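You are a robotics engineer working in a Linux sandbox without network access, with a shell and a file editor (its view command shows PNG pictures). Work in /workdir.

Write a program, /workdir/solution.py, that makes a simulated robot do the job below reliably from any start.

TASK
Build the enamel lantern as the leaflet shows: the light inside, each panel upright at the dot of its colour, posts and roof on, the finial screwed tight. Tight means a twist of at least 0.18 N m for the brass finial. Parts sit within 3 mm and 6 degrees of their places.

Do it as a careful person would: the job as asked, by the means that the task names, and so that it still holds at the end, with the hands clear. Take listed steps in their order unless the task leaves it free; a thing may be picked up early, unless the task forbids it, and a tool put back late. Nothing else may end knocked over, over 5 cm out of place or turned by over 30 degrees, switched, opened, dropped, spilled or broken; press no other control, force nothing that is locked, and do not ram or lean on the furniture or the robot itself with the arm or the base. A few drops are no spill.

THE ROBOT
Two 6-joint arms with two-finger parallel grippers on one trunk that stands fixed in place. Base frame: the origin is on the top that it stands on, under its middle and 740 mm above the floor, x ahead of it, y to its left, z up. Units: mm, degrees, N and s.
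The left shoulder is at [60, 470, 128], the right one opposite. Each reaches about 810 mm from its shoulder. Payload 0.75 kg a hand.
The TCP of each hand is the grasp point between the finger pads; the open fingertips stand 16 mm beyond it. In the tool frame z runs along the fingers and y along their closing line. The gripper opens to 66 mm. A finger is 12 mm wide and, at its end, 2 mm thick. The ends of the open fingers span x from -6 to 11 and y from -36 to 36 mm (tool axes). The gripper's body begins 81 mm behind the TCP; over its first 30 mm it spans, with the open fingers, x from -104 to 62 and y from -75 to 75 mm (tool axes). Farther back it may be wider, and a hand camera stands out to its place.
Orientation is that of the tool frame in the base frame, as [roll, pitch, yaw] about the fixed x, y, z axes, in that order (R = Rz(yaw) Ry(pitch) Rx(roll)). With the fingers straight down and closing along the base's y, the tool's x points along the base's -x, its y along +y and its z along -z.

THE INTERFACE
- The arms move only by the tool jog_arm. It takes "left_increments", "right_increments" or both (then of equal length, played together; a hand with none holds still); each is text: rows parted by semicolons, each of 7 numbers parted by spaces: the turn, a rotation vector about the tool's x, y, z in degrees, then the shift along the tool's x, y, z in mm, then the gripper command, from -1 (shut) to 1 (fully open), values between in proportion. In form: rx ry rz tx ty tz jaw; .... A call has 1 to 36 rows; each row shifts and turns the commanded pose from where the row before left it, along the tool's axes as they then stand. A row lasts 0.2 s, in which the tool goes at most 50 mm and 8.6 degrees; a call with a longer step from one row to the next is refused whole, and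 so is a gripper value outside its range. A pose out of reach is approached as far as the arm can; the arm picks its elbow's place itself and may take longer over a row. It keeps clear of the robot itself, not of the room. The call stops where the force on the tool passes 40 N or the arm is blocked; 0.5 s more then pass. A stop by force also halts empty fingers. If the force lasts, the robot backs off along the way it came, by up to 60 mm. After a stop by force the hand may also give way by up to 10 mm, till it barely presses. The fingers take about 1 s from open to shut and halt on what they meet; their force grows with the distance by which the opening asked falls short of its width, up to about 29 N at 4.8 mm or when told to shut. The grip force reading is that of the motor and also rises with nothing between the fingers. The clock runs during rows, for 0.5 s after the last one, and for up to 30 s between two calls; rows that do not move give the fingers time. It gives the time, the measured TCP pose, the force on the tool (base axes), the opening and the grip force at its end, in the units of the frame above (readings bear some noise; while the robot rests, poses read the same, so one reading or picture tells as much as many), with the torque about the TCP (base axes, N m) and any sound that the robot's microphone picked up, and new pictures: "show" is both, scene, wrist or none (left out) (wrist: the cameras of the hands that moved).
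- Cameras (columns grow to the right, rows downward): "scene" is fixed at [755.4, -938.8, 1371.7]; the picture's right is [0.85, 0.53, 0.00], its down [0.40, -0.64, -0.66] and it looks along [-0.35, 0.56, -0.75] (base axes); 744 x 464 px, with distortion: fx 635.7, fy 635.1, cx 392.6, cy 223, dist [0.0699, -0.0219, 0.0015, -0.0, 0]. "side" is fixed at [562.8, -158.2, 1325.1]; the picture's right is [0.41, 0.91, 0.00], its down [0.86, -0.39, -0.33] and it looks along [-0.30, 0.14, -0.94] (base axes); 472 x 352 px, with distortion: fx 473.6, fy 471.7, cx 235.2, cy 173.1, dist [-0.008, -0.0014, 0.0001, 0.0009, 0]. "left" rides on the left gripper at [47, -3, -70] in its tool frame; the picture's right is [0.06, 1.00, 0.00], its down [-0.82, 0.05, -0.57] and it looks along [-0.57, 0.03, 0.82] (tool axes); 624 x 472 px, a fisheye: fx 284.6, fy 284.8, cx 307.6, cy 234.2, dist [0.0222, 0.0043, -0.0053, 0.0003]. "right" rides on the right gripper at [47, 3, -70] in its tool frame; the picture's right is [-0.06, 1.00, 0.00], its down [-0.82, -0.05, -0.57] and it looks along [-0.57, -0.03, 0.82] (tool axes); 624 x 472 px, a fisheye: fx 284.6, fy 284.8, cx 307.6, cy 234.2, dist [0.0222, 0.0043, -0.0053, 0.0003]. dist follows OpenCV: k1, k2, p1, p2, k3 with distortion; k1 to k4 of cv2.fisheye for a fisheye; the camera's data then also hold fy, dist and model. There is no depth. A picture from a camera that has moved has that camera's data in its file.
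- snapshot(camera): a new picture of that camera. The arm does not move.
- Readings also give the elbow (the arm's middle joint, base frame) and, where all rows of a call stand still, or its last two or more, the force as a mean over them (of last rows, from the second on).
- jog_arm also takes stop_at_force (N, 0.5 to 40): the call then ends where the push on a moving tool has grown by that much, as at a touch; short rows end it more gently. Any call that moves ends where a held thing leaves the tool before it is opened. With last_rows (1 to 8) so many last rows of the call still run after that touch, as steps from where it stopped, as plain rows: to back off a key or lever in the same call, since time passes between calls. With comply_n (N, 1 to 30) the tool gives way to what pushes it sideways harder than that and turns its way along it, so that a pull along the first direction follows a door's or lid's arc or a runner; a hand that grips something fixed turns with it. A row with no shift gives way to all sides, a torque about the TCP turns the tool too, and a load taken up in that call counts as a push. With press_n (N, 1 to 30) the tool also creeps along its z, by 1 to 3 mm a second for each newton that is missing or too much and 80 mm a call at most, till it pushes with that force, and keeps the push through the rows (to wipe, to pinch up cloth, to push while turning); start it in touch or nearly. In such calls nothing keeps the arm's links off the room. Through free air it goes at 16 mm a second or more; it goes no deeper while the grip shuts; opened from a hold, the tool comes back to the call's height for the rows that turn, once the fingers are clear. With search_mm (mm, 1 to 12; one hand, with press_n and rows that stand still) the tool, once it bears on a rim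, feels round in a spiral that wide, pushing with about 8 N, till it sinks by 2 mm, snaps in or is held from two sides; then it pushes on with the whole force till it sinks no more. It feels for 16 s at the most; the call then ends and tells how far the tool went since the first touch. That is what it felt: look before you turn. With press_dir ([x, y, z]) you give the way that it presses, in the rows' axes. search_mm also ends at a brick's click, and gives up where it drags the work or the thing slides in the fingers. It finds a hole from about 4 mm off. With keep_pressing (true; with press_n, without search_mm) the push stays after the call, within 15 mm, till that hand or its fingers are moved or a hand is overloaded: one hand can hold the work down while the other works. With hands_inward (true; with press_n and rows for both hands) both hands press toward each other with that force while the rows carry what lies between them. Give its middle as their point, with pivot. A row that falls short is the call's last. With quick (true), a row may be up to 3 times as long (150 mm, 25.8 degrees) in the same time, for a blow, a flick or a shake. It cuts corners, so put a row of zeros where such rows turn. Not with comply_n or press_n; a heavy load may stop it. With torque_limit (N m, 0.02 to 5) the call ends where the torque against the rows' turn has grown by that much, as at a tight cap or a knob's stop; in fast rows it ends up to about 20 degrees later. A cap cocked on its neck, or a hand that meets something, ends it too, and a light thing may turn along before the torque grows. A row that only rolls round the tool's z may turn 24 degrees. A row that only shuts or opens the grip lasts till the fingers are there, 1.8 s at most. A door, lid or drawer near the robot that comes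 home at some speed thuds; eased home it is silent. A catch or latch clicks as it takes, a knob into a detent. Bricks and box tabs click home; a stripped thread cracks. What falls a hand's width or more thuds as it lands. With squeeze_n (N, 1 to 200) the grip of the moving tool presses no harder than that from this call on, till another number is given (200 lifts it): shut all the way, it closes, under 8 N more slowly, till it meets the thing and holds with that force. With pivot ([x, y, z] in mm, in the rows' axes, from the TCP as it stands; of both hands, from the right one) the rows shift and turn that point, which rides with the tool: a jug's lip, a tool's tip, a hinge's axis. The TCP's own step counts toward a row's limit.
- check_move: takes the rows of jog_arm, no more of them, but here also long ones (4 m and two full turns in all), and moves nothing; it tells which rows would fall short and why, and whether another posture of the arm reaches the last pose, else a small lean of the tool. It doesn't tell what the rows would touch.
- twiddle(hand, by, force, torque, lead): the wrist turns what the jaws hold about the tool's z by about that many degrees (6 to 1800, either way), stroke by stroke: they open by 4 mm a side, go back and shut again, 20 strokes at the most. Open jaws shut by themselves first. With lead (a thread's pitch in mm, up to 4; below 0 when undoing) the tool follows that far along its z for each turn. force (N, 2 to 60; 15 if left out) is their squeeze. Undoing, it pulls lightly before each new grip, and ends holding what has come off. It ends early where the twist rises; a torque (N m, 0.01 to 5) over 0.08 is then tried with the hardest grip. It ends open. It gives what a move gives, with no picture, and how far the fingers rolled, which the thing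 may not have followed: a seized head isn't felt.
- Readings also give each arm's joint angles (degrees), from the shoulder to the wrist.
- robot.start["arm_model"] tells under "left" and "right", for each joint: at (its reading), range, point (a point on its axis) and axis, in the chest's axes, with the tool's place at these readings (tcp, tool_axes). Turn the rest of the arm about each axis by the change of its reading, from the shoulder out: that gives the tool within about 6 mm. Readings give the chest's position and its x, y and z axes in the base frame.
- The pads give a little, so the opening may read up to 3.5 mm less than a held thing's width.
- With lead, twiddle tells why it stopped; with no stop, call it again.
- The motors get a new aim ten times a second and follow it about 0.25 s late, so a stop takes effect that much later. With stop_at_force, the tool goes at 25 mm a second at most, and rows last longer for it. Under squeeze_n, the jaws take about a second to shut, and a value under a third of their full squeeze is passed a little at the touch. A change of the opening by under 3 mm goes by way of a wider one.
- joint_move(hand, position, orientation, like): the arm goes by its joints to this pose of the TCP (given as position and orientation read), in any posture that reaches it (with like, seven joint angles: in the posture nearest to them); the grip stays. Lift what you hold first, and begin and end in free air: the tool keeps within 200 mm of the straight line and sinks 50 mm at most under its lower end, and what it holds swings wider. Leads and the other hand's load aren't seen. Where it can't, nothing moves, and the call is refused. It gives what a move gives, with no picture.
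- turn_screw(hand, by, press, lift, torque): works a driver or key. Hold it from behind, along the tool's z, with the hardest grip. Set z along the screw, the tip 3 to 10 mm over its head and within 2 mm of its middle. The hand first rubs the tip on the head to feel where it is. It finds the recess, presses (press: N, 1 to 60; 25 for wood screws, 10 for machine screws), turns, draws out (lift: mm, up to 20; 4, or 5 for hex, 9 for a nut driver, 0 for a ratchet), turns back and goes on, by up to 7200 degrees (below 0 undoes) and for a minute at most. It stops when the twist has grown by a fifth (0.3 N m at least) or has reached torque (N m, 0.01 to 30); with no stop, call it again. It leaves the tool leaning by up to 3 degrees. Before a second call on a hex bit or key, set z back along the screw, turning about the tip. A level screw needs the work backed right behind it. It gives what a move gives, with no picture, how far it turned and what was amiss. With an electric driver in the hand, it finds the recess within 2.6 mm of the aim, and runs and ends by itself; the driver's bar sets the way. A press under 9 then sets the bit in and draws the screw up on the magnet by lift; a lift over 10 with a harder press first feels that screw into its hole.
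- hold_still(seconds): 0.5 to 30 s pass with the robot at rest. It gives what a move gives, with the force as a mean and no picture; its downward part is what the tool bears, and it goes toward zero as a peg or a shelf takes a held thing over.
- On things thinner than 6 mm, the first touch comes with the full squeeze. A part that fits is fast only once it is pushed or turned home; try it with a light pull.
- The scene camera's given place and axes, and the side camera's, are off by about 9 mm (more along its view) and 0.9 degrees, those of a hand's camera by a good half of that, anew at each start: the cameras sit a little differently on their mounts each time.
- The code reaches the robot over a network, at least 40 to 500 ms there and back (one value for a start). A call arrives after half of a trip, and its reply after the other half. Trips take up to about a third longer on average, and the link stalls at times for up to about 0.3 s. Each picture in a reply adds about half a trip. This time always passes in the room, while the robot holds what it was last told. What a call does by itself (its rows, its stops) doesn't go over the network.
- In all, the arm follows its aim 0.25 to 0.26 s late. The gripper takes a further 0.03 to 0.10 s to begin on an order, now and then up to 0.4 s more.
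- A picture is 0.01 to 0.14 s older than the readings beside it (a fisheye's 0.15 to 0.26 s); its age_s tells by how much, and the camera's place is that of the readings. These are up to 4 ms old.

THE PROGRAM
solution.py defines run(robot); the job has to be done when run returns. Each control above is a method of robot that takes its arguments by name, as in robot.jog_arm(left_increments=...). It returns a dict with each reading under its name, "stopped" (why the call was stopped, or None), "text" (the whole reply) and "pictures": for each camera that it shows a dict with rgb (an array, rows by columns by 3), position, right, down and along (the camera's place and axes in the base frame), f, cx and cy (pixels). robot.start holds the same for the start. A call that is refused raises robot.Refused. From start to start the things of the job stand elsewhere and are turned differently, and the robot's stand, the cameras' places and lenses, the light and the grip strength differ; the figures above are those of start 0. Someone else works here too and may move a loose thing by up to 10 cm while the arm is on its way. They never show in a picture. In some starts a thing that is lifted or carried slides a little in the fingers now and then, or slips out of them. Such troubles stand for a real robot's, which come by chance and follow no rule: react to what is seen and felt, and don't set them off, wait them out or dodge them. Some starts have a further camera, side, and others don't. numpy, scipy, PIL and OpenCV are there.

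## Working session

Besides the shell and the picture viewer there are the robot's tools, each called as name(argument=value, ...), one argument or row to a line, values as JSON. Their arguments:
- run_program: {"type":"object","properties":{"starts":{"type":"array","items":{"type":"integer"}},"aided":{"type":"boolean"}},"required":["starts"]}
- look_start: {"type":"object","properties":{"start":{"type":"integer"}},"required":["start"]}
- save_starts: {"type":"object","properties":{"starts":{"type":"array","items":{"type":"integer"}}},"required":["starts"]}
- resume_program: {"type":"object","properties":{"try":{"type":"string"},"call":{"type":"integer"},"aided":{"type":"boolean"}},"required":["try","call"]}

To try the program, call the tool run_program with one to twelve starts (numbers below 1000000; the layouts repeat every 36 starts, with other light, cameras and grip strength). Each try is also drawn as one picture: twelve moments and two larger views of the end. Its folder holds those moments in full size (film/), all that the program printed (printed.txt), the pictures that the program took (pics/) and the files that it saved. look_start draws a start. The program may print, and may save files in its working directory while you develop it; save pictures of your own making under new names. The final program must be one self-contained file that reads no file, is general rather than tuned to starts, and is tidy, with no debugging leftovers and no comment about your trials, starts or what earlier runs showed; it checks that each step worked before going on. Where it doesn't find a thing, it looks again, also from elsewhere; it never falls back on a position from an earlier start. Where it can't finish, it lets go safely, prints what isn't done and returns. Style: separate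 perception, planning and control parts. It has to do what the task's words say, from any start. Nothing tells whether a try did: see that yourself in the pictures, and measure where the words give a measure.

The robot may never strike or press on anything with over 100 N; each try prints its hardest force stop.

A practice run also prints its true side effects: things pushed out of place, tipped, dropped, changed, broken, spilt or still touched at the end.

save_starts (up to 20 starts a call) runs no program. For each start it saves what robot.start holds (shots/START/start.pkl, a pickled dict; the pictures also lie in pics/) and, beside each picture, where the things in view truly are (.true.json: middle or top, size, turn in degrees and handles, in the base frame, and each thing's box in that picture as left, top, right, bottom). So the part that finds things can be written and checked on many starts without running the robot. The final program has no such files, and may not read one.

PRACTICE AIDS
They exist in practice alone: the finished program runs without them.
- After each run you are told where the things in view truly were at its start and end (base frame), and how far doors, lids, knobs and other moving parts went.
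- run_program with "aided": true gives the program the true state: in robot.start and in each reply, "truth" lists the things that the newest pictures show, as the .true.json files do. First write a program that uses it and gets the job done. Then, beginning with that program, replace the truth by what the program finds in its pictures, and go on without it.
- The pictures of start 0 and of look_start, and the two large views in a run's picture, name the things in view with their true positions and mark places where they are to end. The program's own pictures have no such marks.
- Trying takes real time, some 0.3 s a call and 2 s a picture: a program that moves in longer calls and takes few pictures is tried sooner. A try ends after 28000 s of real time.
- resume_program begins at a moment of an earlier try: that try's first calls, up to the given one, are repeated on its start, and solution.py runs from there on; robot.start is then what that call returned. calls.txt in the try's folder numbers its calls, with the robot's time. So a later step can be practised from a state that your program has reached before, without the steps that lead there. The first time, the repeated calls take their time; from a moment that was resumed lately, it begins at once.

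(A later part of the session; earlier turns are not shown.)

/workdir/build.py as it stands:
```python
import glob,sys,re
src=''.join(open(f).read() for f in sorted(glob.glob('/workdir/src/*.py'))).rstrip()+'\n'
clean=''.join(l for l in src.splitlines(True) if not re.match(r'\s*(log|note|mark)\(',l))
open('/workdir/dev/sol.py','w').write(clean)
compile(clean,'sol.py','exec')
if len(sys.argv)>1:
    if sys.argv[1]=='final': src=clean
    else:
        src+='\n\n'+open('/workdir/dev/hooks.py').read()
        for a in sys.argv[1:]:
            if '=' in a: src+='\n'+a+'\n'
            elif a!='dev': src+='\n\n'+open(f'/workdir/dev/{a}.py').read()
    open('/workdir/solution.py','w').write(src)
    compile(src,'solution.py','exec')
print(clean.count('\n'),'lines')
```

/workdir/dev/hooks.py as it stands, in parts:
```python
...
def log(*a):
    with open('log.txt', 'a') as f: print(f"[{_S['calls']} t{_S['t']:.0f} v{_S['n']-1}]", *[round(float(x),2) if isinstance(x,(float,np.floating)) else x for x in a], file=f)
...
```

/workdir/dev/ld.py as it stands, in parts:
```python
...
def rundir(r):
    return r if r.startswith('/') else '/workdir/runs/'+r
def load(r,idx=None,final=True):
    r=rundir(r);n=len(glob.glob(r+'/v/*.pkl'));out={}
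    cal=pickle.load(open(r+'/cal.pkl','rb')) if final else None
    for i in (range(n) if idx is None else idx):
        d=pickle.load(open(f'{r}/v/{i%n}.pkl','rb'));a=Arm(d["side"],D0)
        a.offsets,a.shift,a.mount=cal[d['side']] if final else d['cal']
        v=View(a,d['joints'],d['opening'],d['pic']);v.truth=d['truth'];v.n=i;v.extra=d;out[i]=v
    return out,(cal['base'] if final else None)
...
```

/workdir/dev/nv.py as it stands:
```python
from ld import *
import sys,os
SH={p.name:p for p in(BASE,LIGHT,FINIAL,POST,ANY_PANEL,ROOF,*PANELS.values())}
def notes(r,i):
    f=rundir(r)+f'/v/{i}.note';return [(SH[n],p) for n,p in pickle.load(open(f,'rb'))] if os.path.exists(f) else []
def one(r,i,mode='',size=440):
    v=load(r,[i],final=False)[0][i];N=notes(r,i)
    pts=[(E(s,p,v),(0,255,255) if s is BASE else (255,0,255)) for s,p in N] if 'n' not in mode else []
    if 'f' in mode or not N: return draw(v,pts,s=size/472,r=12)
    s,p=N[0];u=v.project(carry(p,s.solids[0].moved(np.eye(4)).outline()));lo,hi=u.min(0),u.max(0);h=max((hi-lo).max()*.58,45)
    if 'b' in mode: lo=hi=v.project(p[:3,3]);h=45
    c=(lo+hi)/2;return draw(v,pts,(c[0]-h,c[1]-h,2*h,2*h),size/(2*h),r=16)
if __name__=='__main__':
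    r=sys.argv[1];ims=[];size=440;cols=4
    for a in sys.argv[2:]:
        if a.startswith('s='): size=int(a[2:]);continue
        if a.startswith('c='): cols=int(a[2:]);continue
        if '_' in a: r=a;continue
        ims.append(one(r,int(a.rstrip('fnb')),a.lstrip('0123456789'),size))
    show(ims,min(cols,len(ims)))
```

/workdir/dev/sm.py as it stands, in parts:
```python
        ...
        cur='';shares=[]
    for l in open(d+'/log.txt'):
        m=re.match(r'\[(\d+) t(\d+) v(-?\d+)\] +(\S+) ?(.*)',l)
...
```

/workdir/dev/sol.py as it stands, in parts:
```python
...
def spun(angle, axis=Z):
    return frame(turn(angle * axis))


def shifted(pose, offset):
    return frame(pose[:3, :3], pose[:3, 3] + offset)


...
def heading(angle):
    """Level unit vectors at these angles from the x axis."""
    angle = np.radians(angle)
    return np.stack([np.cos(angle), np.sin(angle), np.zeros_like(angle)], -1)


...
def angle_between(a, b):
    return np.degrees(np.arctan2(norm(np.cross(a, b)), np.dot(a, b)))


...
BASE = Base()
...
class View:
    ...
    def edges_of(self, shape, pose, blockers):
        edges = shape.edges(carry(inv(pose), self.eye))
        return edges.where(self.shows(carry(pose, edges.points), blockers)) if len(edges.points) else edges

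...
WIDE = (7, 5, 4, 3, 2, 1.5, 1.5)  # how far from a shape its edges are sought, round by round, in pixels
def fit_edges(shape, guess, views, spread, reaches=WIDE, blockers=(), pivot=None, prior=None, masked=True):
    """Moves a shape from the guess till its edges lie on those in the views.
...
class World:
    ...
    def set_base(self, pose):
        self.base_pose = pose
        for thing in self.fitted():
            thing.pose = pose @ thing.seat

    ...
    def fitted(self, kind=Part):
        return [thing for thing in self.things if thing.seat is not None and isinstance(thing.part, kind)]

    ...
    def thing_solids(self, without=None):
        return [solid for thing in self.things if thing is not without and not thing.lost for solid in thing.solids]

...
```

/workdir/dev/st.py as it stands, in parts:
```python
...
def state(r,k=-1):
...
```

```bash
cd /workdir/dev; python3 sm.py '029_start43' '029_start52' 029_start57; cat ld.py st.py lay.py
```

```text
== 029_start43
32 v29 ligh .76/1.2 !!37 v29 the light is not in the fingers
48 v38 ligh .51/.92 R49 (-2.5,1.7) (-0.5,-0.1) T164 (-0.9,2.2) H-0.8 R0.64/0.70 b0.75/205
60 v44 yell .69/.91 R11 (0.7,-6.4) (0.4,2.8) (-1.2,0.6) (1.1,0.7) (0.4,-2.1) (0.2,0.1) T3 (-0.4,0.1) H2.5 R0.81/0.94 b0.70/82
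75 v54 blue .78/.85 R11 (-3.5,-1.7) (1.5,0.6) (0.5,-0.5) T4 (0.2,0.6) H1.0 R0.69/0.78 b0.72/101
87 v61 teal .68/.86 R1 (1.4,1.2) (0.1,0.7) T3 (-0.5,0.0) H-1.8 R0.58/0.74 b0.77/147
98 v67 teal .74/.81 R11 (0.2,0.2) (-0.9,1.0) (0.9,0.0) (-1.2,-0.5) (0.7,0.6) T4 (-0.1,0.3) H1.9 R0.64/0.67 b0.74/173
112 v76 blue .64/.76 R8 (1.5,2.5) (-3.5,-2.9) (-1.6,0.2) (1.8,-0.7) (-0.3,0.4) T3 (-0.3,0.2) H0.5 R0.52/0.74 b0.78/150
126 v85 yell .78/.81 R11 (1.0,1.6) (0.7,-5.3) (-0.2,0.4) T4 (0.5,0.8) H0.9 R0.83/1.08 b0.67/135
 [139 v94 leans -7 -0 0 -0 0 -0] [150 v98 leans 0 -0 0 -0 0 -0]153 v99 post .85/.68 L26 (14.1,-1.5) (8.4,-0.6) (0.5,0.4) (0.2,-0.1) T18 (0.6,1.0) H12.3 R0.93/0.67 b0.58/65
167 v107 post .85/.71 L25 (16.6,-0.6) (5.9,-1.2) (-0.5,-0.6) T16 (0.9,-0.7) H11.7 R0.74/0.73 b0.72/66
179 v114 post .82/.75 L25 (13.7,-1.5) (3.0,1.5) (1.1,0.1) (-1.0,1.1) w (0.1,0.2) T17 w (-0.8,0.5) H12.2 R0.64/0.55 b0.57/53
193 v123 post .81/.64 L25 (14.7,2.5) (4.7,-0.9) (-0.4,-0.5) T17 (-0.2,-0.6) H12.2 R0.69/0.61 b0.52/46
205 v130 post .74/.74 L35 (17.5,-4.8) (3.9,1.6) (-0.9,-0.0) (2.7,0.6) (-0.7,-0.1) T18 (-1.1,0.7) H11.4 R0.76/0.77 b0.60/25
219 v139 post .79/.75 L35 (13.8,2.2) (7.3,-4.2) (0.5,-1.2) (0.1,-0.2) T23 (7.3,-1.5) (1.3,-0.1) (0.3,1.4) (0.3,0.1) T25 (6.3,-0.0) (2.5,1.7) (1.7,2.3) (-0.1,0.5) (1.1,2.3) T16 !!241 v154 the base is not where it was b0.55/21
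 L34 (12.2,1.4) (4.6,-5.6) (0.9,2.6) (0.4,1.5) (-0.8,-2.1) (0.4,3.0) (0.5,1.0) T16 !!255 v166 the base is not where it was b0.52/22
 L34 (12.8,3.1) (4.8,-5.3) (0.2,1.1) (-0.4,-0.6) T16 !!266 v175 the base is not where it was b0.53/22
279 v179 post .00/-0.1 !!279 v179 the post is not where it was
287 v185 post .78/.76 <staging left [300. 120.   0.] 90.0>299 v188 post .76/.68 L25 (10.1,2.8) (9.1,-1.0) (0.4,1.1) (-0.7,-1.1) (1.2,1.3) (-0.3,0.3) T17 (-0.8,-0.5) H12.2 R0.71/0.47 b0.69/70
 [315 v200 leans 1 -0 0 -7 0 7] !!323 v201 there is no free way for the left arm b0.66/67
 [328 v206 leans 1 -0 0 0 0 7] [339 v210 leans 2 -0 0 0 0 -1] [350 v214 leans -7 -0 0 0 0 -0] [361 v218 leans -7 -0 0 0 0 -0] [372 v222 leans 1 -0 0 -0 0 -0]376 v224 roof 1.6/.98 L0 (-1.7,-0.5) (-0.0,0.3) T46 (0.1,-0.2) H1.5 R1.53/0.98 b0.57/70
 [392 v235 leans 0 -0 0 0 0 -0] !!392 v235 the base is not where it was b0.44/9
 [401 v243 leans 0 -0 0 0 0 -0] !!401 v243 the base is not where it was b0.41/7
 [410 v251 leans 0 -0 0 0 0 -0] !!410 v251 the base is not where it was b0.46/8
 [419 v259 leans 0 -0 0 0 0 -0] !!419 v259 the base is not where it was b0.55/11
 [428 v267 leans 0 -0 0 0 0 -0] !!428 v267 the base is not where it was b0.46/10
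 <END real 1740 cpu 98>
== 029_start52
32 v29 ligh .23/.56 !!32 v29 the light is not where it was
43 v38 ligh .24/.52 !!43 v38 the light is not where it was
54 v47 ligh .25/.57 R49 (5.0,-5.2) (1.4,1.2) (0.1,2.0) (-0.5,-2.3) (0.4,0.5) T162 (3.9,0.6) H-0.8 R0.74/0.86 b0.61/148
69 v56 teal .78/.73 R11 (0.7,0.3) (0.7,-1.3) (-0.2,0.4) T5 (0.0,-0.6) H2.3 R0.52/0.72 b0.78/122
81 v63 yell .69/.81 R11 (-4.8,-1.2) (1.8,0.2) (-1.4,0.4) (1.8,2.0) (0.6,-1.3) (-1.2,0.1) (1.8,0.1) (-1.2,0.5) T4 (-0.4,0.6) H0.6 R0.80/0.86 b0.74/119
98 v75 blue .66/.73 R0 (1.7,1.9) (-1.1,-0.1) (1.9,0.1) (-2.7,-0.2) (1.9,-0.4) (-1.6,0.8) (1.8,0.2) (-0.6,1.4) !!109 v84 the blue panel cannot be aimed at its place b0.82/206
 !!114 v88 the base is nowhere to be seen
 !!118 v92 the base is nowhere to be seen
130 v96 blue .66/.76 R0 (0.8,1.1) (-0.6,0.5) (1.5,-0.2) (-0.7,1.3) (-0.6,-0.3) T4 (0.2,0.6) H2.2 R0.68/0.65 b0.81/217
144 v105 blue .70/.71 R0 (0.2,-1.1) (1.6,0.5) (-1.9,-1.4) (0.7,1.1) (-1.8,-1.2) (3.0,0.0) (-1.8,-0.0) (1.1,1.7) !!155 v114 the blue panel cannot be aimed at its place b0.82/154
 !!160 v118 the base is nowhere to be seen
 !!164 v122 the base is nowhere to be seen
175 v126 blue .71/.70 R0 (-1.8,-3.9) (2.8,0.8) (0.8,0.0) (-1.8,-0.7) (1.6,1.2) (-1.9,-0.0) (1.1,-0.0) T6 (-0.4,-0.9) H3.1 R0.58/0.66 b0.80/157
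191 v137 yell .70/.96 R9 (3.1,0.8) (-6.8,-2.0) (0.5,-1.6) (-1.9,-0.4) (1.5,-0.8) (0.4,0.7) T4 (-0.5,-0.6) H3.9 R0.39/0.90 b0.82/164
206 v147 teal .74/.73 R11 (-0.2,3.1) (0.4,-1.0) (0.1,-0.7) T3 (-0.6,0.6) H0.4 R0.61/0.78 b0.66/145
 [219 v156 leans 0 0 0 -0 3 -0] [230 v160 leans 0 0 1 -0 -2 -1] [241 v164 leans 0 0 1 -0 1 -0]244 v165 post .82/.74 L26 (14.1,1.1) (7.0,0.9) (-0.9,0.5) (-0.8,-0.5) T18 (-0.7,0.2) H14.2 R0.91/0.69 b0.59/80
257 v173 post .82/.68 L25 (11.9,2.4) (8.5,-3.0) (-1.2,-0.7) (-0.6,0.4) T15 (1.1,-1.7) H9.4 R0.71/0.63 b0.73/71
270 v181 post .85/.67 L25 (12.1,4.3) (9.9,-1.7) (0.4,0.1) T16 (-0.2,1.9) H10.6 R0.79/0.66 b0.68/62
282 v188 post .83/.56 L25 (20.9,7.2) (1.6,-3.6) (0.0,-2.6) (1.0,0.8) (-2.2,-0.9) (0.8,0.5) T16 (-2.0,3.6) H12.9 R0.80/0.61 b0.61/36
297 v198 post .81/.66 L25 (11.6,-0.5) (7.4,-3.0) (-0.7,-0.4) (-1.1,1.0) (-0.2,-0.6) T16 (0.3,0.4) H11.7 R0.78/0.64 b0.71/52
311 v207 post .79/.73 L35 (15.6,2.8) (6.9,-2.7) (0.9,2.1) (-0.0,0.8) T18 !!320 v213 the base is not where it was b0.66/21
 L35 (18.8,3.4) (7.1,-0.6) (1.5,1.4) (-0.5,-1.8) (0.3,0.6) T17 (-1.0,-4.0) H11.4 R0.80/0.95 b0.60/29
 [335 v225 leans -0 0 0 0 0 -0]339 v227 roof 1.4/.98 w L15 w (0.5,-4.1) w (1.2,2.5) w (0.9,-0.3) w (-3.3,-3.9) w (0.1,1.0) T54 (3.8,1.8) (-0.1,1.0) (0.9,0.0) T46 (0.5,-1.4) H1.6 R1.20/0.91 b0.74/86
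 [363 v244 leans 0 0 0 0 0 0] !!363 v244 the base is not where it was b0.46/8
 [372 v252 leans 0 0 0 0 0 0] !!372 v252 the base is not where it was b0.42/7
 [381 v260 leans 0 0 0 0 0 0] !!381 v260 the base is not where it was b0.45/9
 [390 v268 leans 0 0 0 0 0 0] !!390 v268 the base is not where it was b0.45/9
 [399 v276 leans 0 0 0 0 0 0] !!399 v276 the base is not where it was b0.43/9
 <END real 1758 cpu 102>
== 029_start57
32 v29 ligh .81/1.1 R48 (1.4,1.9) (1.2,0.7) (0.5,-0.2) T162 (-1.0,2.0) H-0.1 R0.68/0.72 b0.74/179
45 v36 yell .69/.82 R0 (-0.8,5.6) (1.0,-0.9) (1.1,0.3) (-0.5,0.6) T6 (-0.4,0.7) H2.5 R0.81/0.93 b0.80/213
58 v44 blue .74/.79 R0 (-0.1,-0.3) (0.2,-1.3) (-2.0,0.9) (1.6,-0.3) (0.4,1.3) (-0.1,0.5) T1 (-0.6,-0.5) H-0.6 R0.68/0.69 b0.79/175
73 v54 teal .39/.62 R8 (4.0,0.9) (-1.5,0.1) (-1.5,-0.7) (-1.2,-0.5) (1.8,1.0) (-1.1,-0.9) (1.5,0.5) (-1.6,0.4) !!84 v63 the teal panel cannot be aimed at its place b0.82/211
 !!89 v67 the base is nowhere to be seen
 !!93 v71 the base is nowhere to be seen
104 v75 teal .40/.66 R8 (3.5,1.4) (-1.7,0.5) (-1.2,0.4) (0.8,0.5) (-1.3,0.2) (1.4,0.7) (-1.2,-0.8) (1.5,1.1) !!115 v84 the teal panel cannot be aimed at its place b0.83/218
127 v88 teal .37/.62 R8 (1.9,-0.8) (-1.8,2.0) (0.6,1.1) (-1.5,-0.2) (1.1,-0.1) (-1.7,0.4) (1.3,0.2) T3 (0.7,0.9) H0.6 R0.55/0.68 b0.84/216
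143 v99 teal .76/.73 R11 (-1.9,-0.4) (0.4,-0.5) (0.5,-0.5) T3 (-0.4,-0.4) H-0.9 R0.61/0.56 b0.76/179
155 v106 blue .63/.63 R8 (0.7,2.9) (-3.3,-3.7) (-1.4,-0.3) (1.6,0.2) (-1.5,0.4) (-1.6,-1.7) (2.4,0.5) (-1.3,-0.8) T4 (0.2,-0.5) H1.9 R0.07/-0.14 !!170 v117 the blue panel does not sit in its place b0.75/171
 !!192 v137 the blue panel cannot be made out
200 v143 blue .10/.32 !!200 v143 the blue panel is not where it was
 !!206 v148 the blue panel cannot be brought to its place from where it is
 !!208 v150 the blue panel cannot be brought to its place from where it is
 <END real 1080 cpu 56>
from sol import *
import sol,pickle,glob,time
np.set_printoptions(precision=2,suppress=True,linewidth=200)
D0=pickle.load(open('/workdir/shots/0/start.pkl','rb'))
def rundir(r):
    return r if r.startswith('/') else '/workdir/runs/'+r
def load(r,idx=None,final=True):
    r=rundir(r);n=len(glob.glob(r+'/v/*.pkl'));out={}
    cal=pickle.load(open(r+'/cal.pkl','rb')) if final else None
    for i in (range(n) if idx is None else idx):
        d=pickle.load(open(f'{r}/v/{i%n}.pkl','rb'));a=Arm(d["side"],D0)
        a.offsets,a.shift,a.mount=cal[d['side']] if final else d['cal']
        v=View(a,d['joints'],d['opening'],d['pic']);v.truth=d['truth'];v.n=i;v.extra=d;out[i]=v
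    return out,(cal['base'] if final else None)
def ortho(v,z,low,high,res=2):
    xs=np.arange(high[0],low[0],-res);ys=np.arange(high[1],low[1],-res)
    P=np.stack(np.meshgrid(xs,ys,[z],indexing='ij'),-1)[:,:,0]*1.
    uv=v.project(P);return (sample(v.rgb,uv)*sample(v.clear,uv)[...,None]).astype(np.uint8)
def draw(v,pts=(),box=None,s=1,gamma=.75,label=None,r=14):
    im=v.rgb
    if box is None: box=(0,0,im.shape[1],im.shape[0])
    M=np.array([[s,0,-box[0]*s],[0,s,-box[1]*s]],float)
    c=cv2.warpAffine(im.astype(np.uint8),M,(int(round(box[2]*s)),int(round(box[3]*s))),flags=cv2.INTER_CUBIC);c=(255*(c/255.)**gamma).astype(np.uint8)
    for P,col in pts:
        if len(P):
          for q in (v.project(np.asarray(P,float).reshape(-1,3))-box[:2])*s:
            if np.all(abs(q)<5000): cv2.circle(c,(int(q[0]*16),int(q[1]*16)),r,col,-1,cv2.LINE_AA,4)
    cv2.putText(c,str(getattr(v,'n','') if label is None else label),(3,14),0,.5,(255,255,0),1)
    return c
def zoom(v,centre,radius,pts=(),size=330,**k):
    u=v.project(np.array(centre,float));h=radius/norm(v.eye-centre)*290
    return draw(v,pts,(u[0]-h,u[1]-h,2*h,2*h),size/(2*h),**k)
def show(ims,cols=3):
    h=max(i.shape[0] for i in ims);w=max(i.shape[1] for i in ims);S=np.zeros((h*((len(ims)+cols-1)//cols),w*cols,3),np.uint8)
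    for k,i in enumerate(ims): S[k//cols*h:k//cols*h+i.shape[0],k%cols*w:k%cols*w+i.shape[1]]=i
    cv2.imwrite('/workdir/pics/m.png',S[...,::-1])
def E(shape,pose,v): return carry(pose,shape.edges(carry(inv(pose),v.eye)).points)
from ld import *
P={p.name:p for p in (LIGHT,FINIAL,POST,ROOF,*PANELS.values())}
def state(r,k=-1):
    fs=sorted(glob.glob(rundir(r)+'/m/*.pkl'),key=lambda f:int(f.split('/')[-1][:-4]))
    st=pickle.load(open(fs[k] if k<20 else f'{rundir(r)}/m/{k}.pkl','rb'))
    w=World();w.base_pose,w.dots,w.clutter=st['base'],st['dots'],[Solid(*s) for s in st['clutter']]
    w.things=[Thing(**{k: v for k, v in dict(t, part=P[(t.get('colour', '') + ' ' + t['part']).strip()]).items() if k != 'colour'}) for t in st['things']]
    A={};w.spots=st.get('spots',np.load('/workdir/dev/spots.npy'))
    for s,h in st['hands'].items():
        a=A[s]=Arm(s,D0);a.offsets,a.shift,a.mount=h[:3];a.at=h[3]
    return w,A
from ld import *
import json
def layout(n):
    T={}
    for c in ('scene','side','left','right'):
        try: d=json.load(open(f'/workdir/shots/{n}/pics/000_{c}.true.json'))
        except FileNotFoundError: continue
        for t in (d['things'] if isinstance(d,dict) else d): T[t['name'],tuple(t['centre'])]=t
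    w=World();T=list(T.values())
    for t in T:
        nm,c=t['name'],np.array(t['centre'])
        if 'base' in nm: w.base_pose=shifted(spun(t['yaw']),c*[1,1,0])
        p={'light':LIGHT,'finial':FINIAL,'roof':ROOF}.get(nm.split()[-1])
        if p: w.things.append(Thing(p,shifted(spun(t['yaw'])@spun(t['tilt'],Y),c)@frame(position=-(p.middle if p is not ROOF else 24*Z))))
    cols=list(np.random.default_rng(n).permutation(list(PANELS)*2))
    for x in (50,125,200):
        for y in (-190,-280):
            w.things.append(Thing(PANELS[cols.pop()],shifted(spun(0),(x,y,10))));w.clutter.append(ANY_PANEL.holder.moved(w.things[-1].pose))
    for x in (40,95):
        for y in (195,255,315): w.things.append(Thing(POST,frame(position=(x,y,10))))
    w.dots=list(PANELS)*2;w.spots=np.load('/workdir/dev/spots.npy')
    return w,{s:Arm(s,D0) for s in ('right','left')}
```

```bash
cd /workdir/dev; cat > t60.py <<'EOF'
from st import *
import sys,re
cv2.setNumThreads(1)
rng=np.random.default_rng(0)
def marks(r): return sorted(int(f.split('/')[-1][:-4]) for f in glob.glob(rundir(r)+'/m/*.pkl'))
rows=[]
for r in ('029_start43','029_start52','029_start36','029_start58'):
    M=marks(r);L=[(int(m[1]),int(m[2])) for l in open(rundir(r)+'/log.txt') if (m:=re.match(r'\[(\d+) t\d+ v(\d+)\] +base',l))]
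    for c,i in L[::3]:
        k=max(m for m in M if m<=c);w,A=state(r,k)
        if w.fitted(Roof) or k<20: continue
        v=load(r,[i],final=False)[0][i]
        out=[]
        for d in (0,12,25,60):
            pose=w.base_pose;off=d*heading(rng.uniform(0,360));w.set_base(shifted(pose@spun(rng.uniform(-10,10)*(d>12)),off))
            B=w.thing_solids()
            f=fit_edges(BASE,w.base_pose,[v],[0.4,0.4,1,3,3,2],(9,*WIDE),B);n=len(v.edges_of(BASE,f.pose,B).points);w.set_base(pose)
            if d==0: p0=f.pose
            out+=[f.share,f.support,n,norm((f.pose-p0)[:3,3])]
        rows.append([len(w.fitted()),*out])
R=np.array(rows);np.save('o60.npy',R)
for lo,hi in ((0,1),(1,7),(7,10),(10,14)):
    S=R[(R[:,0]>=lo)&(R[:,0]<hi)];print('fitted',lo,hi,len(S))
    for k,d in enumerate((0,12,25,60)):
        T=S[:,1+4*k:5+4*k]
        if d: T=T[T[:,3]>3]
        if len(T): print('  d',d,len(T),'share',np.percentile(T[:,0],[0,10,50,90,100]),'sup',np.percentile(T[:,1],[0,10,50,90,100]).round(),'sup/n',np.percentile(T[:,1]/T[:,2],[0,10,50,90,100]),'n',np.percentile(T[:,2],[0,50]))
EOF
cd /workdir && python3 build.py && cd dev && time python3 t60.py
```

```text
2363 lines
fitted 0 1 8
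  d 0 8 share [0.52 0.55 0.58 0.65 0.68] sup [165. 176. 245. 270. 279.] sup/n [0.45 0.45 0.5  0.55 0.58] n [309.  519.5]
  d 12 8 share [0.23 0.24 0.29 0.3  0.31] sup [ 53.  65. 108. 120. 128.] sup/n [0.17 0.19 0.23 0.23 0.24] n [250.  485.5]
  d 25 8 share [0.09 0.11 0.15 0.18 0.2 ] sup [26. 33. 45. 75. 88.] sup/n [0.07 0.08 0.1  0.14 0.15] n [355.  473.5]
  d 60 8 share [0.06 0.09 0.11 0.16 0.18] sup [20. 21. 25. 38. 50.] sup/n [0.04 0.06 0.07 0.1  0.12] n [271. 375.]
fitted 1 7 56
  d 0 56 share [0.5  0.61 0.74 0.81 0.87] sup [101. 128. 172. 241. 291.] sup/n [0.39 0.5  0.61 0.68 0.76] n [165. 295.]
  d 12 56 share [0.13 0.21 0.29 0.38 0.43] sup [  8.  42.  64.  84. 114.] sup/n [0.06 0.16 0.22 0.29 0.35] n [124. 287.]
  d 25 56 share [0.09 0.13 0.18 0.24 0.3 ] sup [15. 22. 37. 52. 62.] sup/n [0.06 0.09 0.13 0.18 0.19] n [168. 285.]
  d 60 56 share [0.05 0.09 0.13 0.19 0.31] sup [ 5. 14. 23. 36. 49.] sup/n [0.04 0.06 0.09 0.13 0.22] n [ 34.  272.5]
fitted 7 10 37
  d 0 37 share [0.51 0.62 0.71 0.84 0.86] sup [ 48.  67.  88. 181. 215.] sup/n [0.48 0.51 0.6  0.67 0.71] n [ 93. 145.]
  d 12 32 share [0.17 0.19 0.27 0.43 0.62] sup [12. 15. 26. 63. 80.] sup/n [0.11 0.11 0.19 0.34 0.39] n [ 57. 136.]
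  d 25 37 share [0.11 0.14 0.19 0.29 0.35] sup [ 2. 12. 20. 34. 62.] sup/n [0.03 0.08 0.13 0.19 0.27] n [ 62. 151.]
  d 60 37 share [0.09 0.1  0.16 0.22 0.43] sup [ 2.  7. 16. 31. 42.] sup/n [0.05 0.07 0.11 0.16 1.11] n [  2. 165.]
fitted 10 14 66
  d 0 66 share [0.42 0.53 0.65 0.76 0.9 ] sup [ 11.  25.  46. 107. 121.] sup/n [0.34 0.42 0.51 0.6  0.75] n [30. 91.]
  d 12 60 share [0.08 0.16 0.31 0.45 0.69] sup [ 2.  9. 15. 47. 96.] sup/n [0.04 0.12 0.21 0.33 0.48] n [35.  82.5]
  d 25 66 share [0.06 0.13 0.22 0.41 0.65] sup [ 1.  6. 12. 32. 39.] sup/n [0.01 0.07 0.14 0.24 0.43] n [36.  89.5]
  d 60 66 share [0.06 0.11 0.2  0.27 0.36] sup [ 1.  6. 12. 26. 30.] sup/n [0.02 0.07 0.13 0.2  0.26] n [29. 96.]
real	0m14.722s
user	0m14.285s
sys	0m0.184s
```

```bash
cd /workdir/dev; cat mv.py; python3 mv.py 029_start52 101 110; python3 mv.py 029_start57 76 85; grep -E '^\[(10[2-9]) ' ../runs/029_start52/log.txt | cut -c1-150
```

```text
import numpy as np,sys
np.set_printoptions(precision=2,suppress=True,linewidth=200)
M=np.loadtxt(f'/workdir/runs/{sys.argv[1]}/moves.txt');a,b=map(int,sys.argv[2:4])
for m in M:
    if a<=m[0]<=b: print(int(m[0]),int(m[2]),int(m[3]),'goal',m[11:17],'err',m[17:23]-m[11:17],'slack',m[29:35])
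101 0 6 goal [ 52.61 -18.45 123.69   0.41  75.43  52.73] err [ 0.2  -0.79  0.28 -0.12  0.32  0.31] slack [ 1.  -1.  -1.   0.5  1.   1. ]
102 0 25 goal [  64.13   42.64   34.85    0.69  103.76 -120.96] err [ 0.04  2.06 -2.56 -0.07  1.14 -0.63] slack [ 1.   -1.    1.    0.99 -1.   -0.98]
103 0 19 goal [  64.25   39.76   45.53    0.54   95.38 -120.64] err [ 0.03 -0.08  0.56  0.04 -0.36  0.66] slack [ 0.66 -1.    1.    1.   -1.    0.81]
104 0 23 goal [  64.08   39.96   44.89    0.76   95.94 -120.76] err [-0.09  0.61 -1.25  0.07  0.81  0.03] slack [ 0.86 -1.    1.    0.98 -1.    0.73]
105 0 22 goal [  63.91   40.2    44.4     1.25   96.36 -120.94] err [ 0.15 -0.38  0.62  0.02 -0.21 -0.17] slack [ 0.85 -1.    1.    0.89 -1.    0.04]
106 0 22 goal [  64.07   40.13   44.53    0.84   96.23 -120.85] err [-0.1   0.37 -0.71 -0.2   0.53 -0.02] slack [ 0.84 -1.    1.    0.97 -1.    0.6 ]
107 0 22 goal [  64.11   40.44   43.94    0.72   96.78 -121.11] err [ 0.15  0.18 -0.38  0.09  0.22  0.16] slack [ 0.83 -1.    1.    0.99 -1.    0.74]
108 0 22 goal [  64.14   40.19   44.38    0.7    96.36 -120.97] err [-0.02  0.04  0.1  -0.05 -0.22  0.25] slack [ 0.81 -1.    1.    0.99 -1.    0.75]
109 0 22 goal [  63.88   40.39   44.02    1.33   96.72 -121.06] err [-0.08  0.47 -1.69  0.17  1.11  0.05] slack [ 0.84 -1.    1.    0.86 -1.   -0.09]
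110 0 8 goal [  63.8    44.58   27.84    1.54  108.59 -120.85] err [-0.05 -0.59  1.43 -0.02 -0.39 -0.15] slack [ 0.84  1.   -1.    1.    1.    1.  ]
76 0 6 goal [ 57.1    0.95 103.58   7.65  79.95  56.9 ] err [ 0.   -0.41 -0.03 -0.01  0.59 -0.06] slack [ 0.03 -1.   -1.    1.    1.    1.  ]
77 0 15 goal [67.32 29.44 58.25  8.36 94.88 68.04] err [-0.17  1.07 -0.66 -0.34 -0.07 -0.38] slack [ 1. -1.  1. -1. -1. -1.]
78 0 19 goal [67.24 29.74 62.83  8.5  90.18 67.4 ] err [-0.02 -0.4   0.78  0.21 -0.63  0.24] slack [ 1.    1.    1.    0.74 -1.   -1.  ]
79 0 22 goal [67.44 29.69 62.79  8.11 90.17 67.76] err [ 0.02  0.2  -0.23  0.15  0.43 -0.02] slack [ 1.    1.    1.    0.75 -1.   -1.  ]
80 0 22 goal [67.5  29.75 62.64  7.99 90.34 67.67] err [ 0.06  0.14  0.17  0.01 -0.11  0.23] slack [ 1.    1.    1.    0.73 -1.   -1.  ]
81 0 23 goal [67.56 29.39 63.13  7.81 89.86 67.79] err [ 0.04  0.05 -0.74 -0.16  0.48 -0.23] slack [ 1.   1.   1.   0.8 -1.  -1. ]
82 0 22 goal [67.3  29.58 63.04  8.34 89.96 67.44] err [ 0.02 -0.33  0.89 -0.17 -0.65  0.17] slack [ 1.    1.    1.    0.77 -1.   -1.  ]
83 0 23 goal [67.7  29.47 63.01  7.46 89.93 67.98] err [-0.02  0.31 -0.61  0.15  0.41  0.1 ] slack [ 1.   1.   1.   0.8 -1.  -1. ]
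84 0 22 goal [67.33 29.45 63.17  8.36 89.88 67.46] err [ 0.05 -0.2   0.35  0.06 -0.23 -0.13] slack [ 1.    1.    1.    0.79 -1.   -1.  ]
85 0 12 goal [ 67.38  30.05  50.71   8.55 101.56  68.93] err [ 0.   -0.11  0.28 -0.01  0.18  0.34] slack [ 1.  1. -1.  1.  1.  1.]
[102 t414 v77]   held 45.0 0.78 0.68 [  3.24   0.84 114.18] [ 0.39 -0.04  0.46]
[102 t414 v77]   base 0.82 206.02 [-0.16 -0.34  0.22 -0.59 -0.54 -2.11]
[102 t414 v77]    seen [ 1.7   1.9  36.77]
[103 t420 v78]   held 45.0 0.75 0.64 [  3.38   0.24 114.01] [-0.32  0.04  0.17]
[103 t420 v78]   base 0.86 224.34 [ 0.38  0.02 -0.1   0.55  0.29  1.87]
[103 t420 v78]    seen [-1.09 -0.1  11.32]
[104 t426 v79]   held 45.0 0.81 0.67 [  4.24   0.49 114.33] [ 0.13  0.52 -0.32]
[104 t426 v79]   base 0.86 220.17 [-0.04  0.01  0.06 -0.2   0.09 -0.09]
[104 t426 v79]    seen [ 1.88  0.11 15.53]
[105 t432 v80]   held 45.0 0.72 0.56 [  3.44   0.37 114.36] [-0.08 -0.42 -0.02]
[105 t432 v80]   base 0.83 223.69 [-0.04  0.06 -0.06 -0.12 -0.01 -0.02]
[105 t432 v80]    seen [-2.72 -0.16 15.33]
[106 t439 v81]   held 45.0 0.8 0.75 [  3.59  -0.26 114.41] [-0.35  0.1  -0.05]
[106 t439 v81]   base 0.84 215.99 [ 0.03 -0.09  0.08  0.12 -0.08  0.06]
[106 t439 v81]    seen [ 1.85 -0.41 15.08]
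[107 t445 v82]   held 45.0 0.76 0.63 [  3.46   0.18 114.32] [ 0.23 -0.12  0.1 ]
[107 t445 v82]   base 0.85 227.87 [-0.04  0.01 -0.05  0.04  0.06  0.18]
[107 t445 v82]    seen [-1.57  0.75 15.19]
[108 t451 v83]   held 45.0 0.79 0.66 [  4.58   0.3  114.37] [ 0.09  0.62 -0.06]
[108 t451 v83]   base 0.84 211.78 [ 0.06 -0.    0.   -0.   -0.05 -0.12]
[108 t451 v83]    seen [ 1.75  0.23 14.2 ]
[109 t457 v84]   held 45.0 0.79 0.64 [  3.37   0.32 114.09] [ 0.02 -0.7   0.3 ]
[109 t457 v84]   base 0.83 222.1 [ 0.01 -0.   -0.01  0.04 -0.04  0.32]
[109 t457 v84]    seen [-0.64  1.42 19.4 ]
[109 t457 v84] MISHAP the blue panel cannot be aimed at its place
[109 t457 v84] MARK
```

```bash
cd /workdir/dev; python3 sm.py 029_start39 029_start36 029_start58 | cut -c1-420; python3 nv.py 029_start57 31f 32f 029_start39 44f 45f s=400 c=2
```

```text
== 029_start39
41 v38 ligh .74/1.1 R48 (2.5,-1.2) (-0.7,0.8) (1.2,0.2) (0.9,-1.6) (-0.5,-0.3) T167 (-0.4,0.6) (0.2,0.2) T168 (0.7,1.2) T168 (-2.2,-0.5) (-1.9,-2.0) (-0.5,-2.2) T168 (-0.6,2.1) T167 (1.3,-1.8) (-0.3,-0.9) (0.2,-3.0) (0.6,0.1) (-0.2,-2.4) T168 (-0.6,-0.0) (-2.6,0.4) T168 (0.2,-1.4) (1.6,1.0) (1.9,-0.1) T163 (1.6,-0.1) H1.9 R0.39/0.16 b0.70/188
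87 v64 yell .67/.80 R11 (-1.0,-6.3) (1.0,6.2) (0.4,-0.2) (0.8,-0.1) T5 (0.2,-0.7) H4.9 R0.80/0.90 b0.71/83
100 v72 blue .72/.78 R1 (-0.3,-0.7) (-0.3,0.6) T5 (-0.7,-0.1) H4.0 R0.67/0.72 b0.78/166
111 v78 teal .73/.78 R1 (1.6,1.8) (0.7,-0.5) (0.2,-0.5) T7 (1.0,1.4) (-1.9,0.6) (2.2,0.7) (-0.1,-0.4) T4 (-0.1,-0.2) H1.2 R0.60/0.71 b0.80/166
129 v89 teal .71/.76 R1 (-0.1,-3.5) (0.4,1.8) (-1.9,0.3) (2.7,-1.1) (-2.1,0.5) (1.1,0.0) T3 (0.0,-0.8) H1.2 R0.49/0.61 b0.75/145
144 v99 blue .63/.69 R8 (3.2,1.5) (-6.0,-2.0) (1.0,-0.6) (0.9,0.8) (-1.7,-1.7) (1.4,0.6) (-1.5,0.2) (1.2,0.1) T3 (-0.3,0.6) H1.9 R0.12/0.98 b0.71/162
161 v111 yell .78/.78 R10 (1.2,-0.0) (-0.7,-5.6) (0.2,-0.2) T3 (0.3,-0.8) H-0.7 R0.83/1.01 b0.62/133
 [174 v120 leans 0 -0 4 0 -7 0] [193 v125 leans 0 -0 -0 -0 0 0]196 v126 post .83/.62 L25 !!200 v128 the base is not where it was b0.50/60
 L25 (11.3,4.8) (8.8,-5.1) (0.1,-1.3) (-1.9,1.8) (1.9,-1.8) (-0.9,-0.3) (-0.1,-0.5) T15 (-1.0,-0.3) H12.5 R0.69/0.39 b0.54/46
218 v142 post .84/.45 L25 (10.1,-2.0) (8.3,-1.3) (1.6,-1.1) (-1.6,1.4) (0.7,-1.2) (0.4,0.6) T15 (0.3,-0.8) H10.2 R0.76/0.64 b0.73/74
233 v152 post .80/.58 L26 (13.8,-0.6) (4.9,3.7) (0.0,-1.5) (-2.6,1.4) (1.7,0.5) (-1.2,-0.0) T18 (-0.0,1.4) H11.1 R0.74/0.61 b0.71/65
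248 v162 post .81/.62 L25 (18.5,3.0) (1.6,-1.0) (1.3,-0.3) (0.2,0.8) T18 (-0.4,-0.3) H13.8 R0.72/0.60 b0.62/48
261 v170 post .63/.76 L35 (14.1,1.6) (2.6,-1.9) (-0.2,1.6) (1.0,0.3) (0.0,0.3) T18 (0.7,0.6) H13.5 R0.78/0.87 b0.71/37
275 v179 post .77/.85 L36 (15.7,0.7) (5.4,-7.0) (1.2,1.7) (-0.6,0.4) T17 !!284 v185 the base is not where it was b0.55/18
 L35 (14.0,4.5) (4.0,-7.9) (-0.4,0.9) (0.1,-0.8) T23 !!294 v192 the base is not where it was b0.57/25
 L35 (14.3,5.0) !!299 v196 the base is not where it was b0.49/30
311 v200 post .00/-0.1 !!311 v200 the post is not where it was
 !!317 v205 the post cannot be brought to its place from where it is
 <END real 1508 cpu 83>
== 029_start36
32 v29 ligh .88/1.2 R50 (0.2,1.9) (1.1,0.7) (0.4,0.0) T163 (3.0,0.6) H-0.5 R0.70/0.85 b0.64/165
45 v36 yell .57/.98 R8 (1.2,0.3) (1.0,1.8) (1.1,0.1) (-0.2,-0.8) T3 (-0.1,1.0) H1.5 R0.69/1.00 b0.86/228
58 v44 blue .49/.67 R8 (-3.6,-2.1) (1.9,-0.3) (-0.6,-0.8) (1.8,1.1) (0.5,-0.8) T2 (-0.4,-0.8) H1.9 R0.65/0.81 b0.82/162
72 v53 teal .74/.76 R10 (2.8,-1.5) (-0.4,0.9) (-1.6,-0.2) (-0.1,0.5) T4 (0.0,0.4) H1.2 R0.58/0.74 b0.83/115
85 v61 teal .28/.64 R8 (-4.8,1.9) (3.5,-2.4) (-1.7,-1.1) (0.0,0.4) T5 (0.1,0.7) H1.4 R0.42/0.65 b0.86/161
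98 v69 blue .58/.68 R8 (-3.8,-0.4) (-1.9,0.9) (0.9,0.3) (-2.3,-0.9) (0.6,0.2) T1 (0.0,-0.5) H-1.9 R0.52/0.75 b0.86/153
112 v78 yell .69/.96 R8 (-0.7,-0.7) (-1.1,-3.9) (-0.6,0.8) (0.4,0.7) T3 (-0.7,0.7) H1.1 R0.53/1.00 b0.80/111
 [126 v88 leans 0 -0 0 0 0 -0]129 v89 post .85/.70 L25 (16.2,-2.5) (6.3,1.9) (0.3,-0.8) (-0.5,-0.7) T15 (-2.2,1.2) H7.9 R0.78/0.45 b0.65/77
142 v97 post .85/.69 L25 (17.9,2.1) (0.7,-0.9) (2.8,-1.7) (-0.5,0.1) T17 (-0.5,-1.6) H11.1 R0.60/0.63 b0.74/62
155 v105 post .82/.71 L25 (13.4,0.8) (6.6,1.1) (0.1,0.7) (-1.4,0.4) (0.5,-0.4) T18 (-0.1,1.3) H13.5 R0.59/0.50 b0.68/64
169 v114 post .82/.69 L25 (14.9,-0.1) (6.8,0.4) (-0.1,-0.6) T16 (0.1,-0.4) H13.0 R0.79/0.64 b0.68/49
181 v121 post .73/.68 L35 (16.3,-1.7) (5.5,-1.2) (-2.5,-0.6) w (2.7,9.9) (3.7,1.0) (2.4,-0.4) (3.1,0.6) (2.3,-0.1) (2.5,0.4) !!193 v131 the post cannot be aimed at its place b0.54/45
 L31 (13.5,-3.6) (4.7,0.7) (3.0,0.7) (3.3,0.3) (3.1,-0.3) (1.0,-1.7) (3.5,1.7) (2.7,0.2) (2.4,0.4) !!205 v142 the post cannot be aimed at its place b0.54/45
 L30 (14.3,-2.6) (5.7,0.5) (4.2,2.3) (2.9,-0.1) (3.2,0.7) (3.2,0.8) (2.0,-0.3) (2.0,-0.2) (1.6,0.1) T17 !!219 v154 the base is not where it was b0.46/30
231 v158 post .74/.62 L35 (15.4,-1.5) (3.7,-1.6) (-0.3,1.2) (-0.1,-0.6) T17 (0.4,0.1) H13.5 R0.81/0.68 b0.57/27
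244 v166 post .80/.77 L35 (12.4,-1.9) !!249 v169 the base is not where it was b0.47/25
 L36 (14.1,0.4) (8.9,1.8) (0.1,0.1) T16 !!257 v175 the base is not where it was b0.50/11
 L36 (13.3,-0.4) (8.4,2.6) (-0.9,-1.1) (-0.0,-0.4) T16 !!266 v182 the base is not where it was b0.55/11
278 v186 post .78/.74 L35 (13.7,-0.1) (7.6,3.9) (0.1,0.8) (-0.8,0.3) T17 !!287 v192 the base is not where it was b0.55/12
300 v196 post .79/.74 L35 (14.4,1.5) !!305 v199 the base is not where it was b0.48/26
 <END real 1588 cpu 77>
== 029_start58
32 v29 ligh .77/1.2 R49 (-1.9,-1.1) (3.0,-0.5) (-0.8,0.4) (0.9,-0.9) (-1.1,1.1) (-0.1,-0.8) T163 (2.3,-0.2) H-0.4 R0.68/0.69 b0.68/171
49 v39 yell .51/.98 R15 (0.4,-1.4) (-0.6,2.6) (-0.2,1.1) (0.8,0.0) T2 (0.1,-1.0) H-2.2 R0.66/1.04 b0.85/218
63 v47 blue .77/.76 R11 (-4.7,-3.6) (1.9,0.2) (1.7,0.1) (-3.6,-0.6) (2.2,0.3) (0.3,-0.2) T2 (-0.1,0.1) H2.1 R0.65/0.80 b0.74/81
78 v57 teal .70/.75 R1 (1.9,0.8) (-4.1,1.2) (0.3,0.2) T3 (-0.4,-0.5) H2.0 R0.18/0.54 b0.79/139
90 v64 teal .40/.64 R8 (1.4,0.2) (0.7,-0.7) (-0.1,-0.3) T4 (0.2,0.5) H0.6 R0.49/0.68 b0.78/143
102 v71 blue .65/.65 R8 (-1.6,-0.1) (-2.5,-2.1) (0.2,-0.5) T4 (0.4,-0.0) H0.2 R0.08/0.50 b0.71/126
114 v78 yell .77/.75 R11 (3.6,5.2) (0.1,-5.4) (-1.3,-0.3) (2.0,0.5) (-1.2,-0.1) (-0.1,0.6) T2 (-0.6,0.7) H0.5 R0.79/0.93 b0.62/127
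 [130 v90 leans 0 -0 -7 -7 -7 0] [159 v96 leans 0 -0 0 0 0 0]162 v97 post .85/.73 L25 (14.8,-2.4) (7.2,1.4) (-1.4,0.4) (0.1,0.0) (0.3,-0.4) (-1.9,0.7) (1.2,-0.2) (-0.6,1.1) T16 (0.9,-0.8) H11.3 R0.84/0.71 b0.63/77
179 v109 post .85/.71 L25 (17.1,1.5) (1.6,-0.3) (-0.8,-0.4) (0.7,0.0) T17 (-0.2,-1.3) H12.1 R0.68/0.62 b0.63/63
192 v117 post .84/.69 L25 (12.6,7.4) (8.7,-0.0) (-0.7,-0.9) (0.1,0.1) T16 (-0.1,0.8) H12.0 R0.85/0.57 b0.64/64
205 v125 post .83/.68 L25 (15.0,-1.7) (4.3,2.2) (-0.6,-0.4) T17 (-0.6,-2.6) H13.0 R0.80/0.67 b0.67/48
217 v132 post .74/.68 L25 (11.6,-1.7) (5.3,0.5) (-1.4,0.6) (2.1,-0.3) (0.6,0.8) T18 (-0.0,1.3) H12.1 R0.61/0.60 b0.73/51
231 v141 post .79/.74 L35 (12.9,-2.7) (6.9,1.0) (0.0,1.3) (-1.0,0.6) (1.0,1.2) (-1.1,0.2) T18 !!242 v149 the base is not where it was b0.61/17
 !!247 v153 the base is nowhere to be seen
 L35 (12.3,-2.1) (5.9,1.5) (1.4,-0.3) (-1.2,0.8) (-0.6,-0.4) T16 !!256 v161 the base is not where it was b0.67/20
269 v165 post .78/.74 L35 (12.3,-3.7) (4.2,4.9) (1.9,-2.7) (1.2,1.0) (-0.9,0.8) (-0.1,-0.4) T17 !!280 v173 the base is not where it was b0.59/19
292 v177 post .78/.75 L35 (13.9,-3.8) (5.0,3.4) (1.8,-1.7) (-0.7,0.1) T16 !!301 v183 the base is not where it was b0.59/18
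 <END real 1445 cpu 73>
```

View /workdir/pics/m.png

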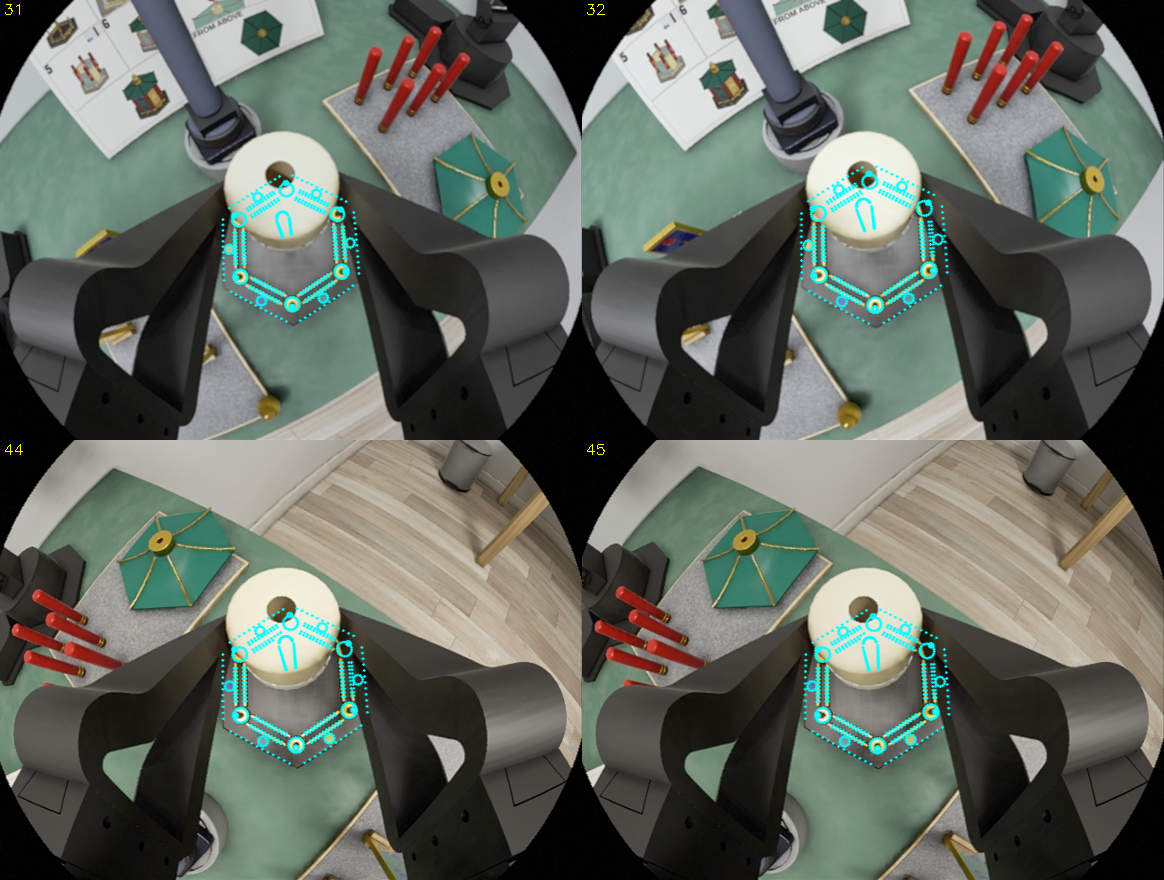

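```bash
cd /workdir/dev; python3 nv.py 029_start43 220fn 221fn 222fn 233fn 234fn 235fn s=300 c=3; python3 - <<'EOF'
from ld import *
V=load('029_start43',[220,221,222,233,234,235],final=False)[0]
for i,v in V.items(): print(i,v.arm.side,v.eye,angle_between(v.camera[:3,2],-Z))
EOF
```

```text
220 left [ 55.31 154.4  267.55] 57.52369453738715
221 left [244.2 231.8 214.1] 71.46141205505221
222 left [387.68  68.03 205.31] 71.65237388446329
233 right [209.99 -64.73 294.18] 34.5382255344006
234 right [111.96 -51.96 304.89] 37.07963951647801
235 right [ 76.77  45.84 300.01] 36.34865087632679
```

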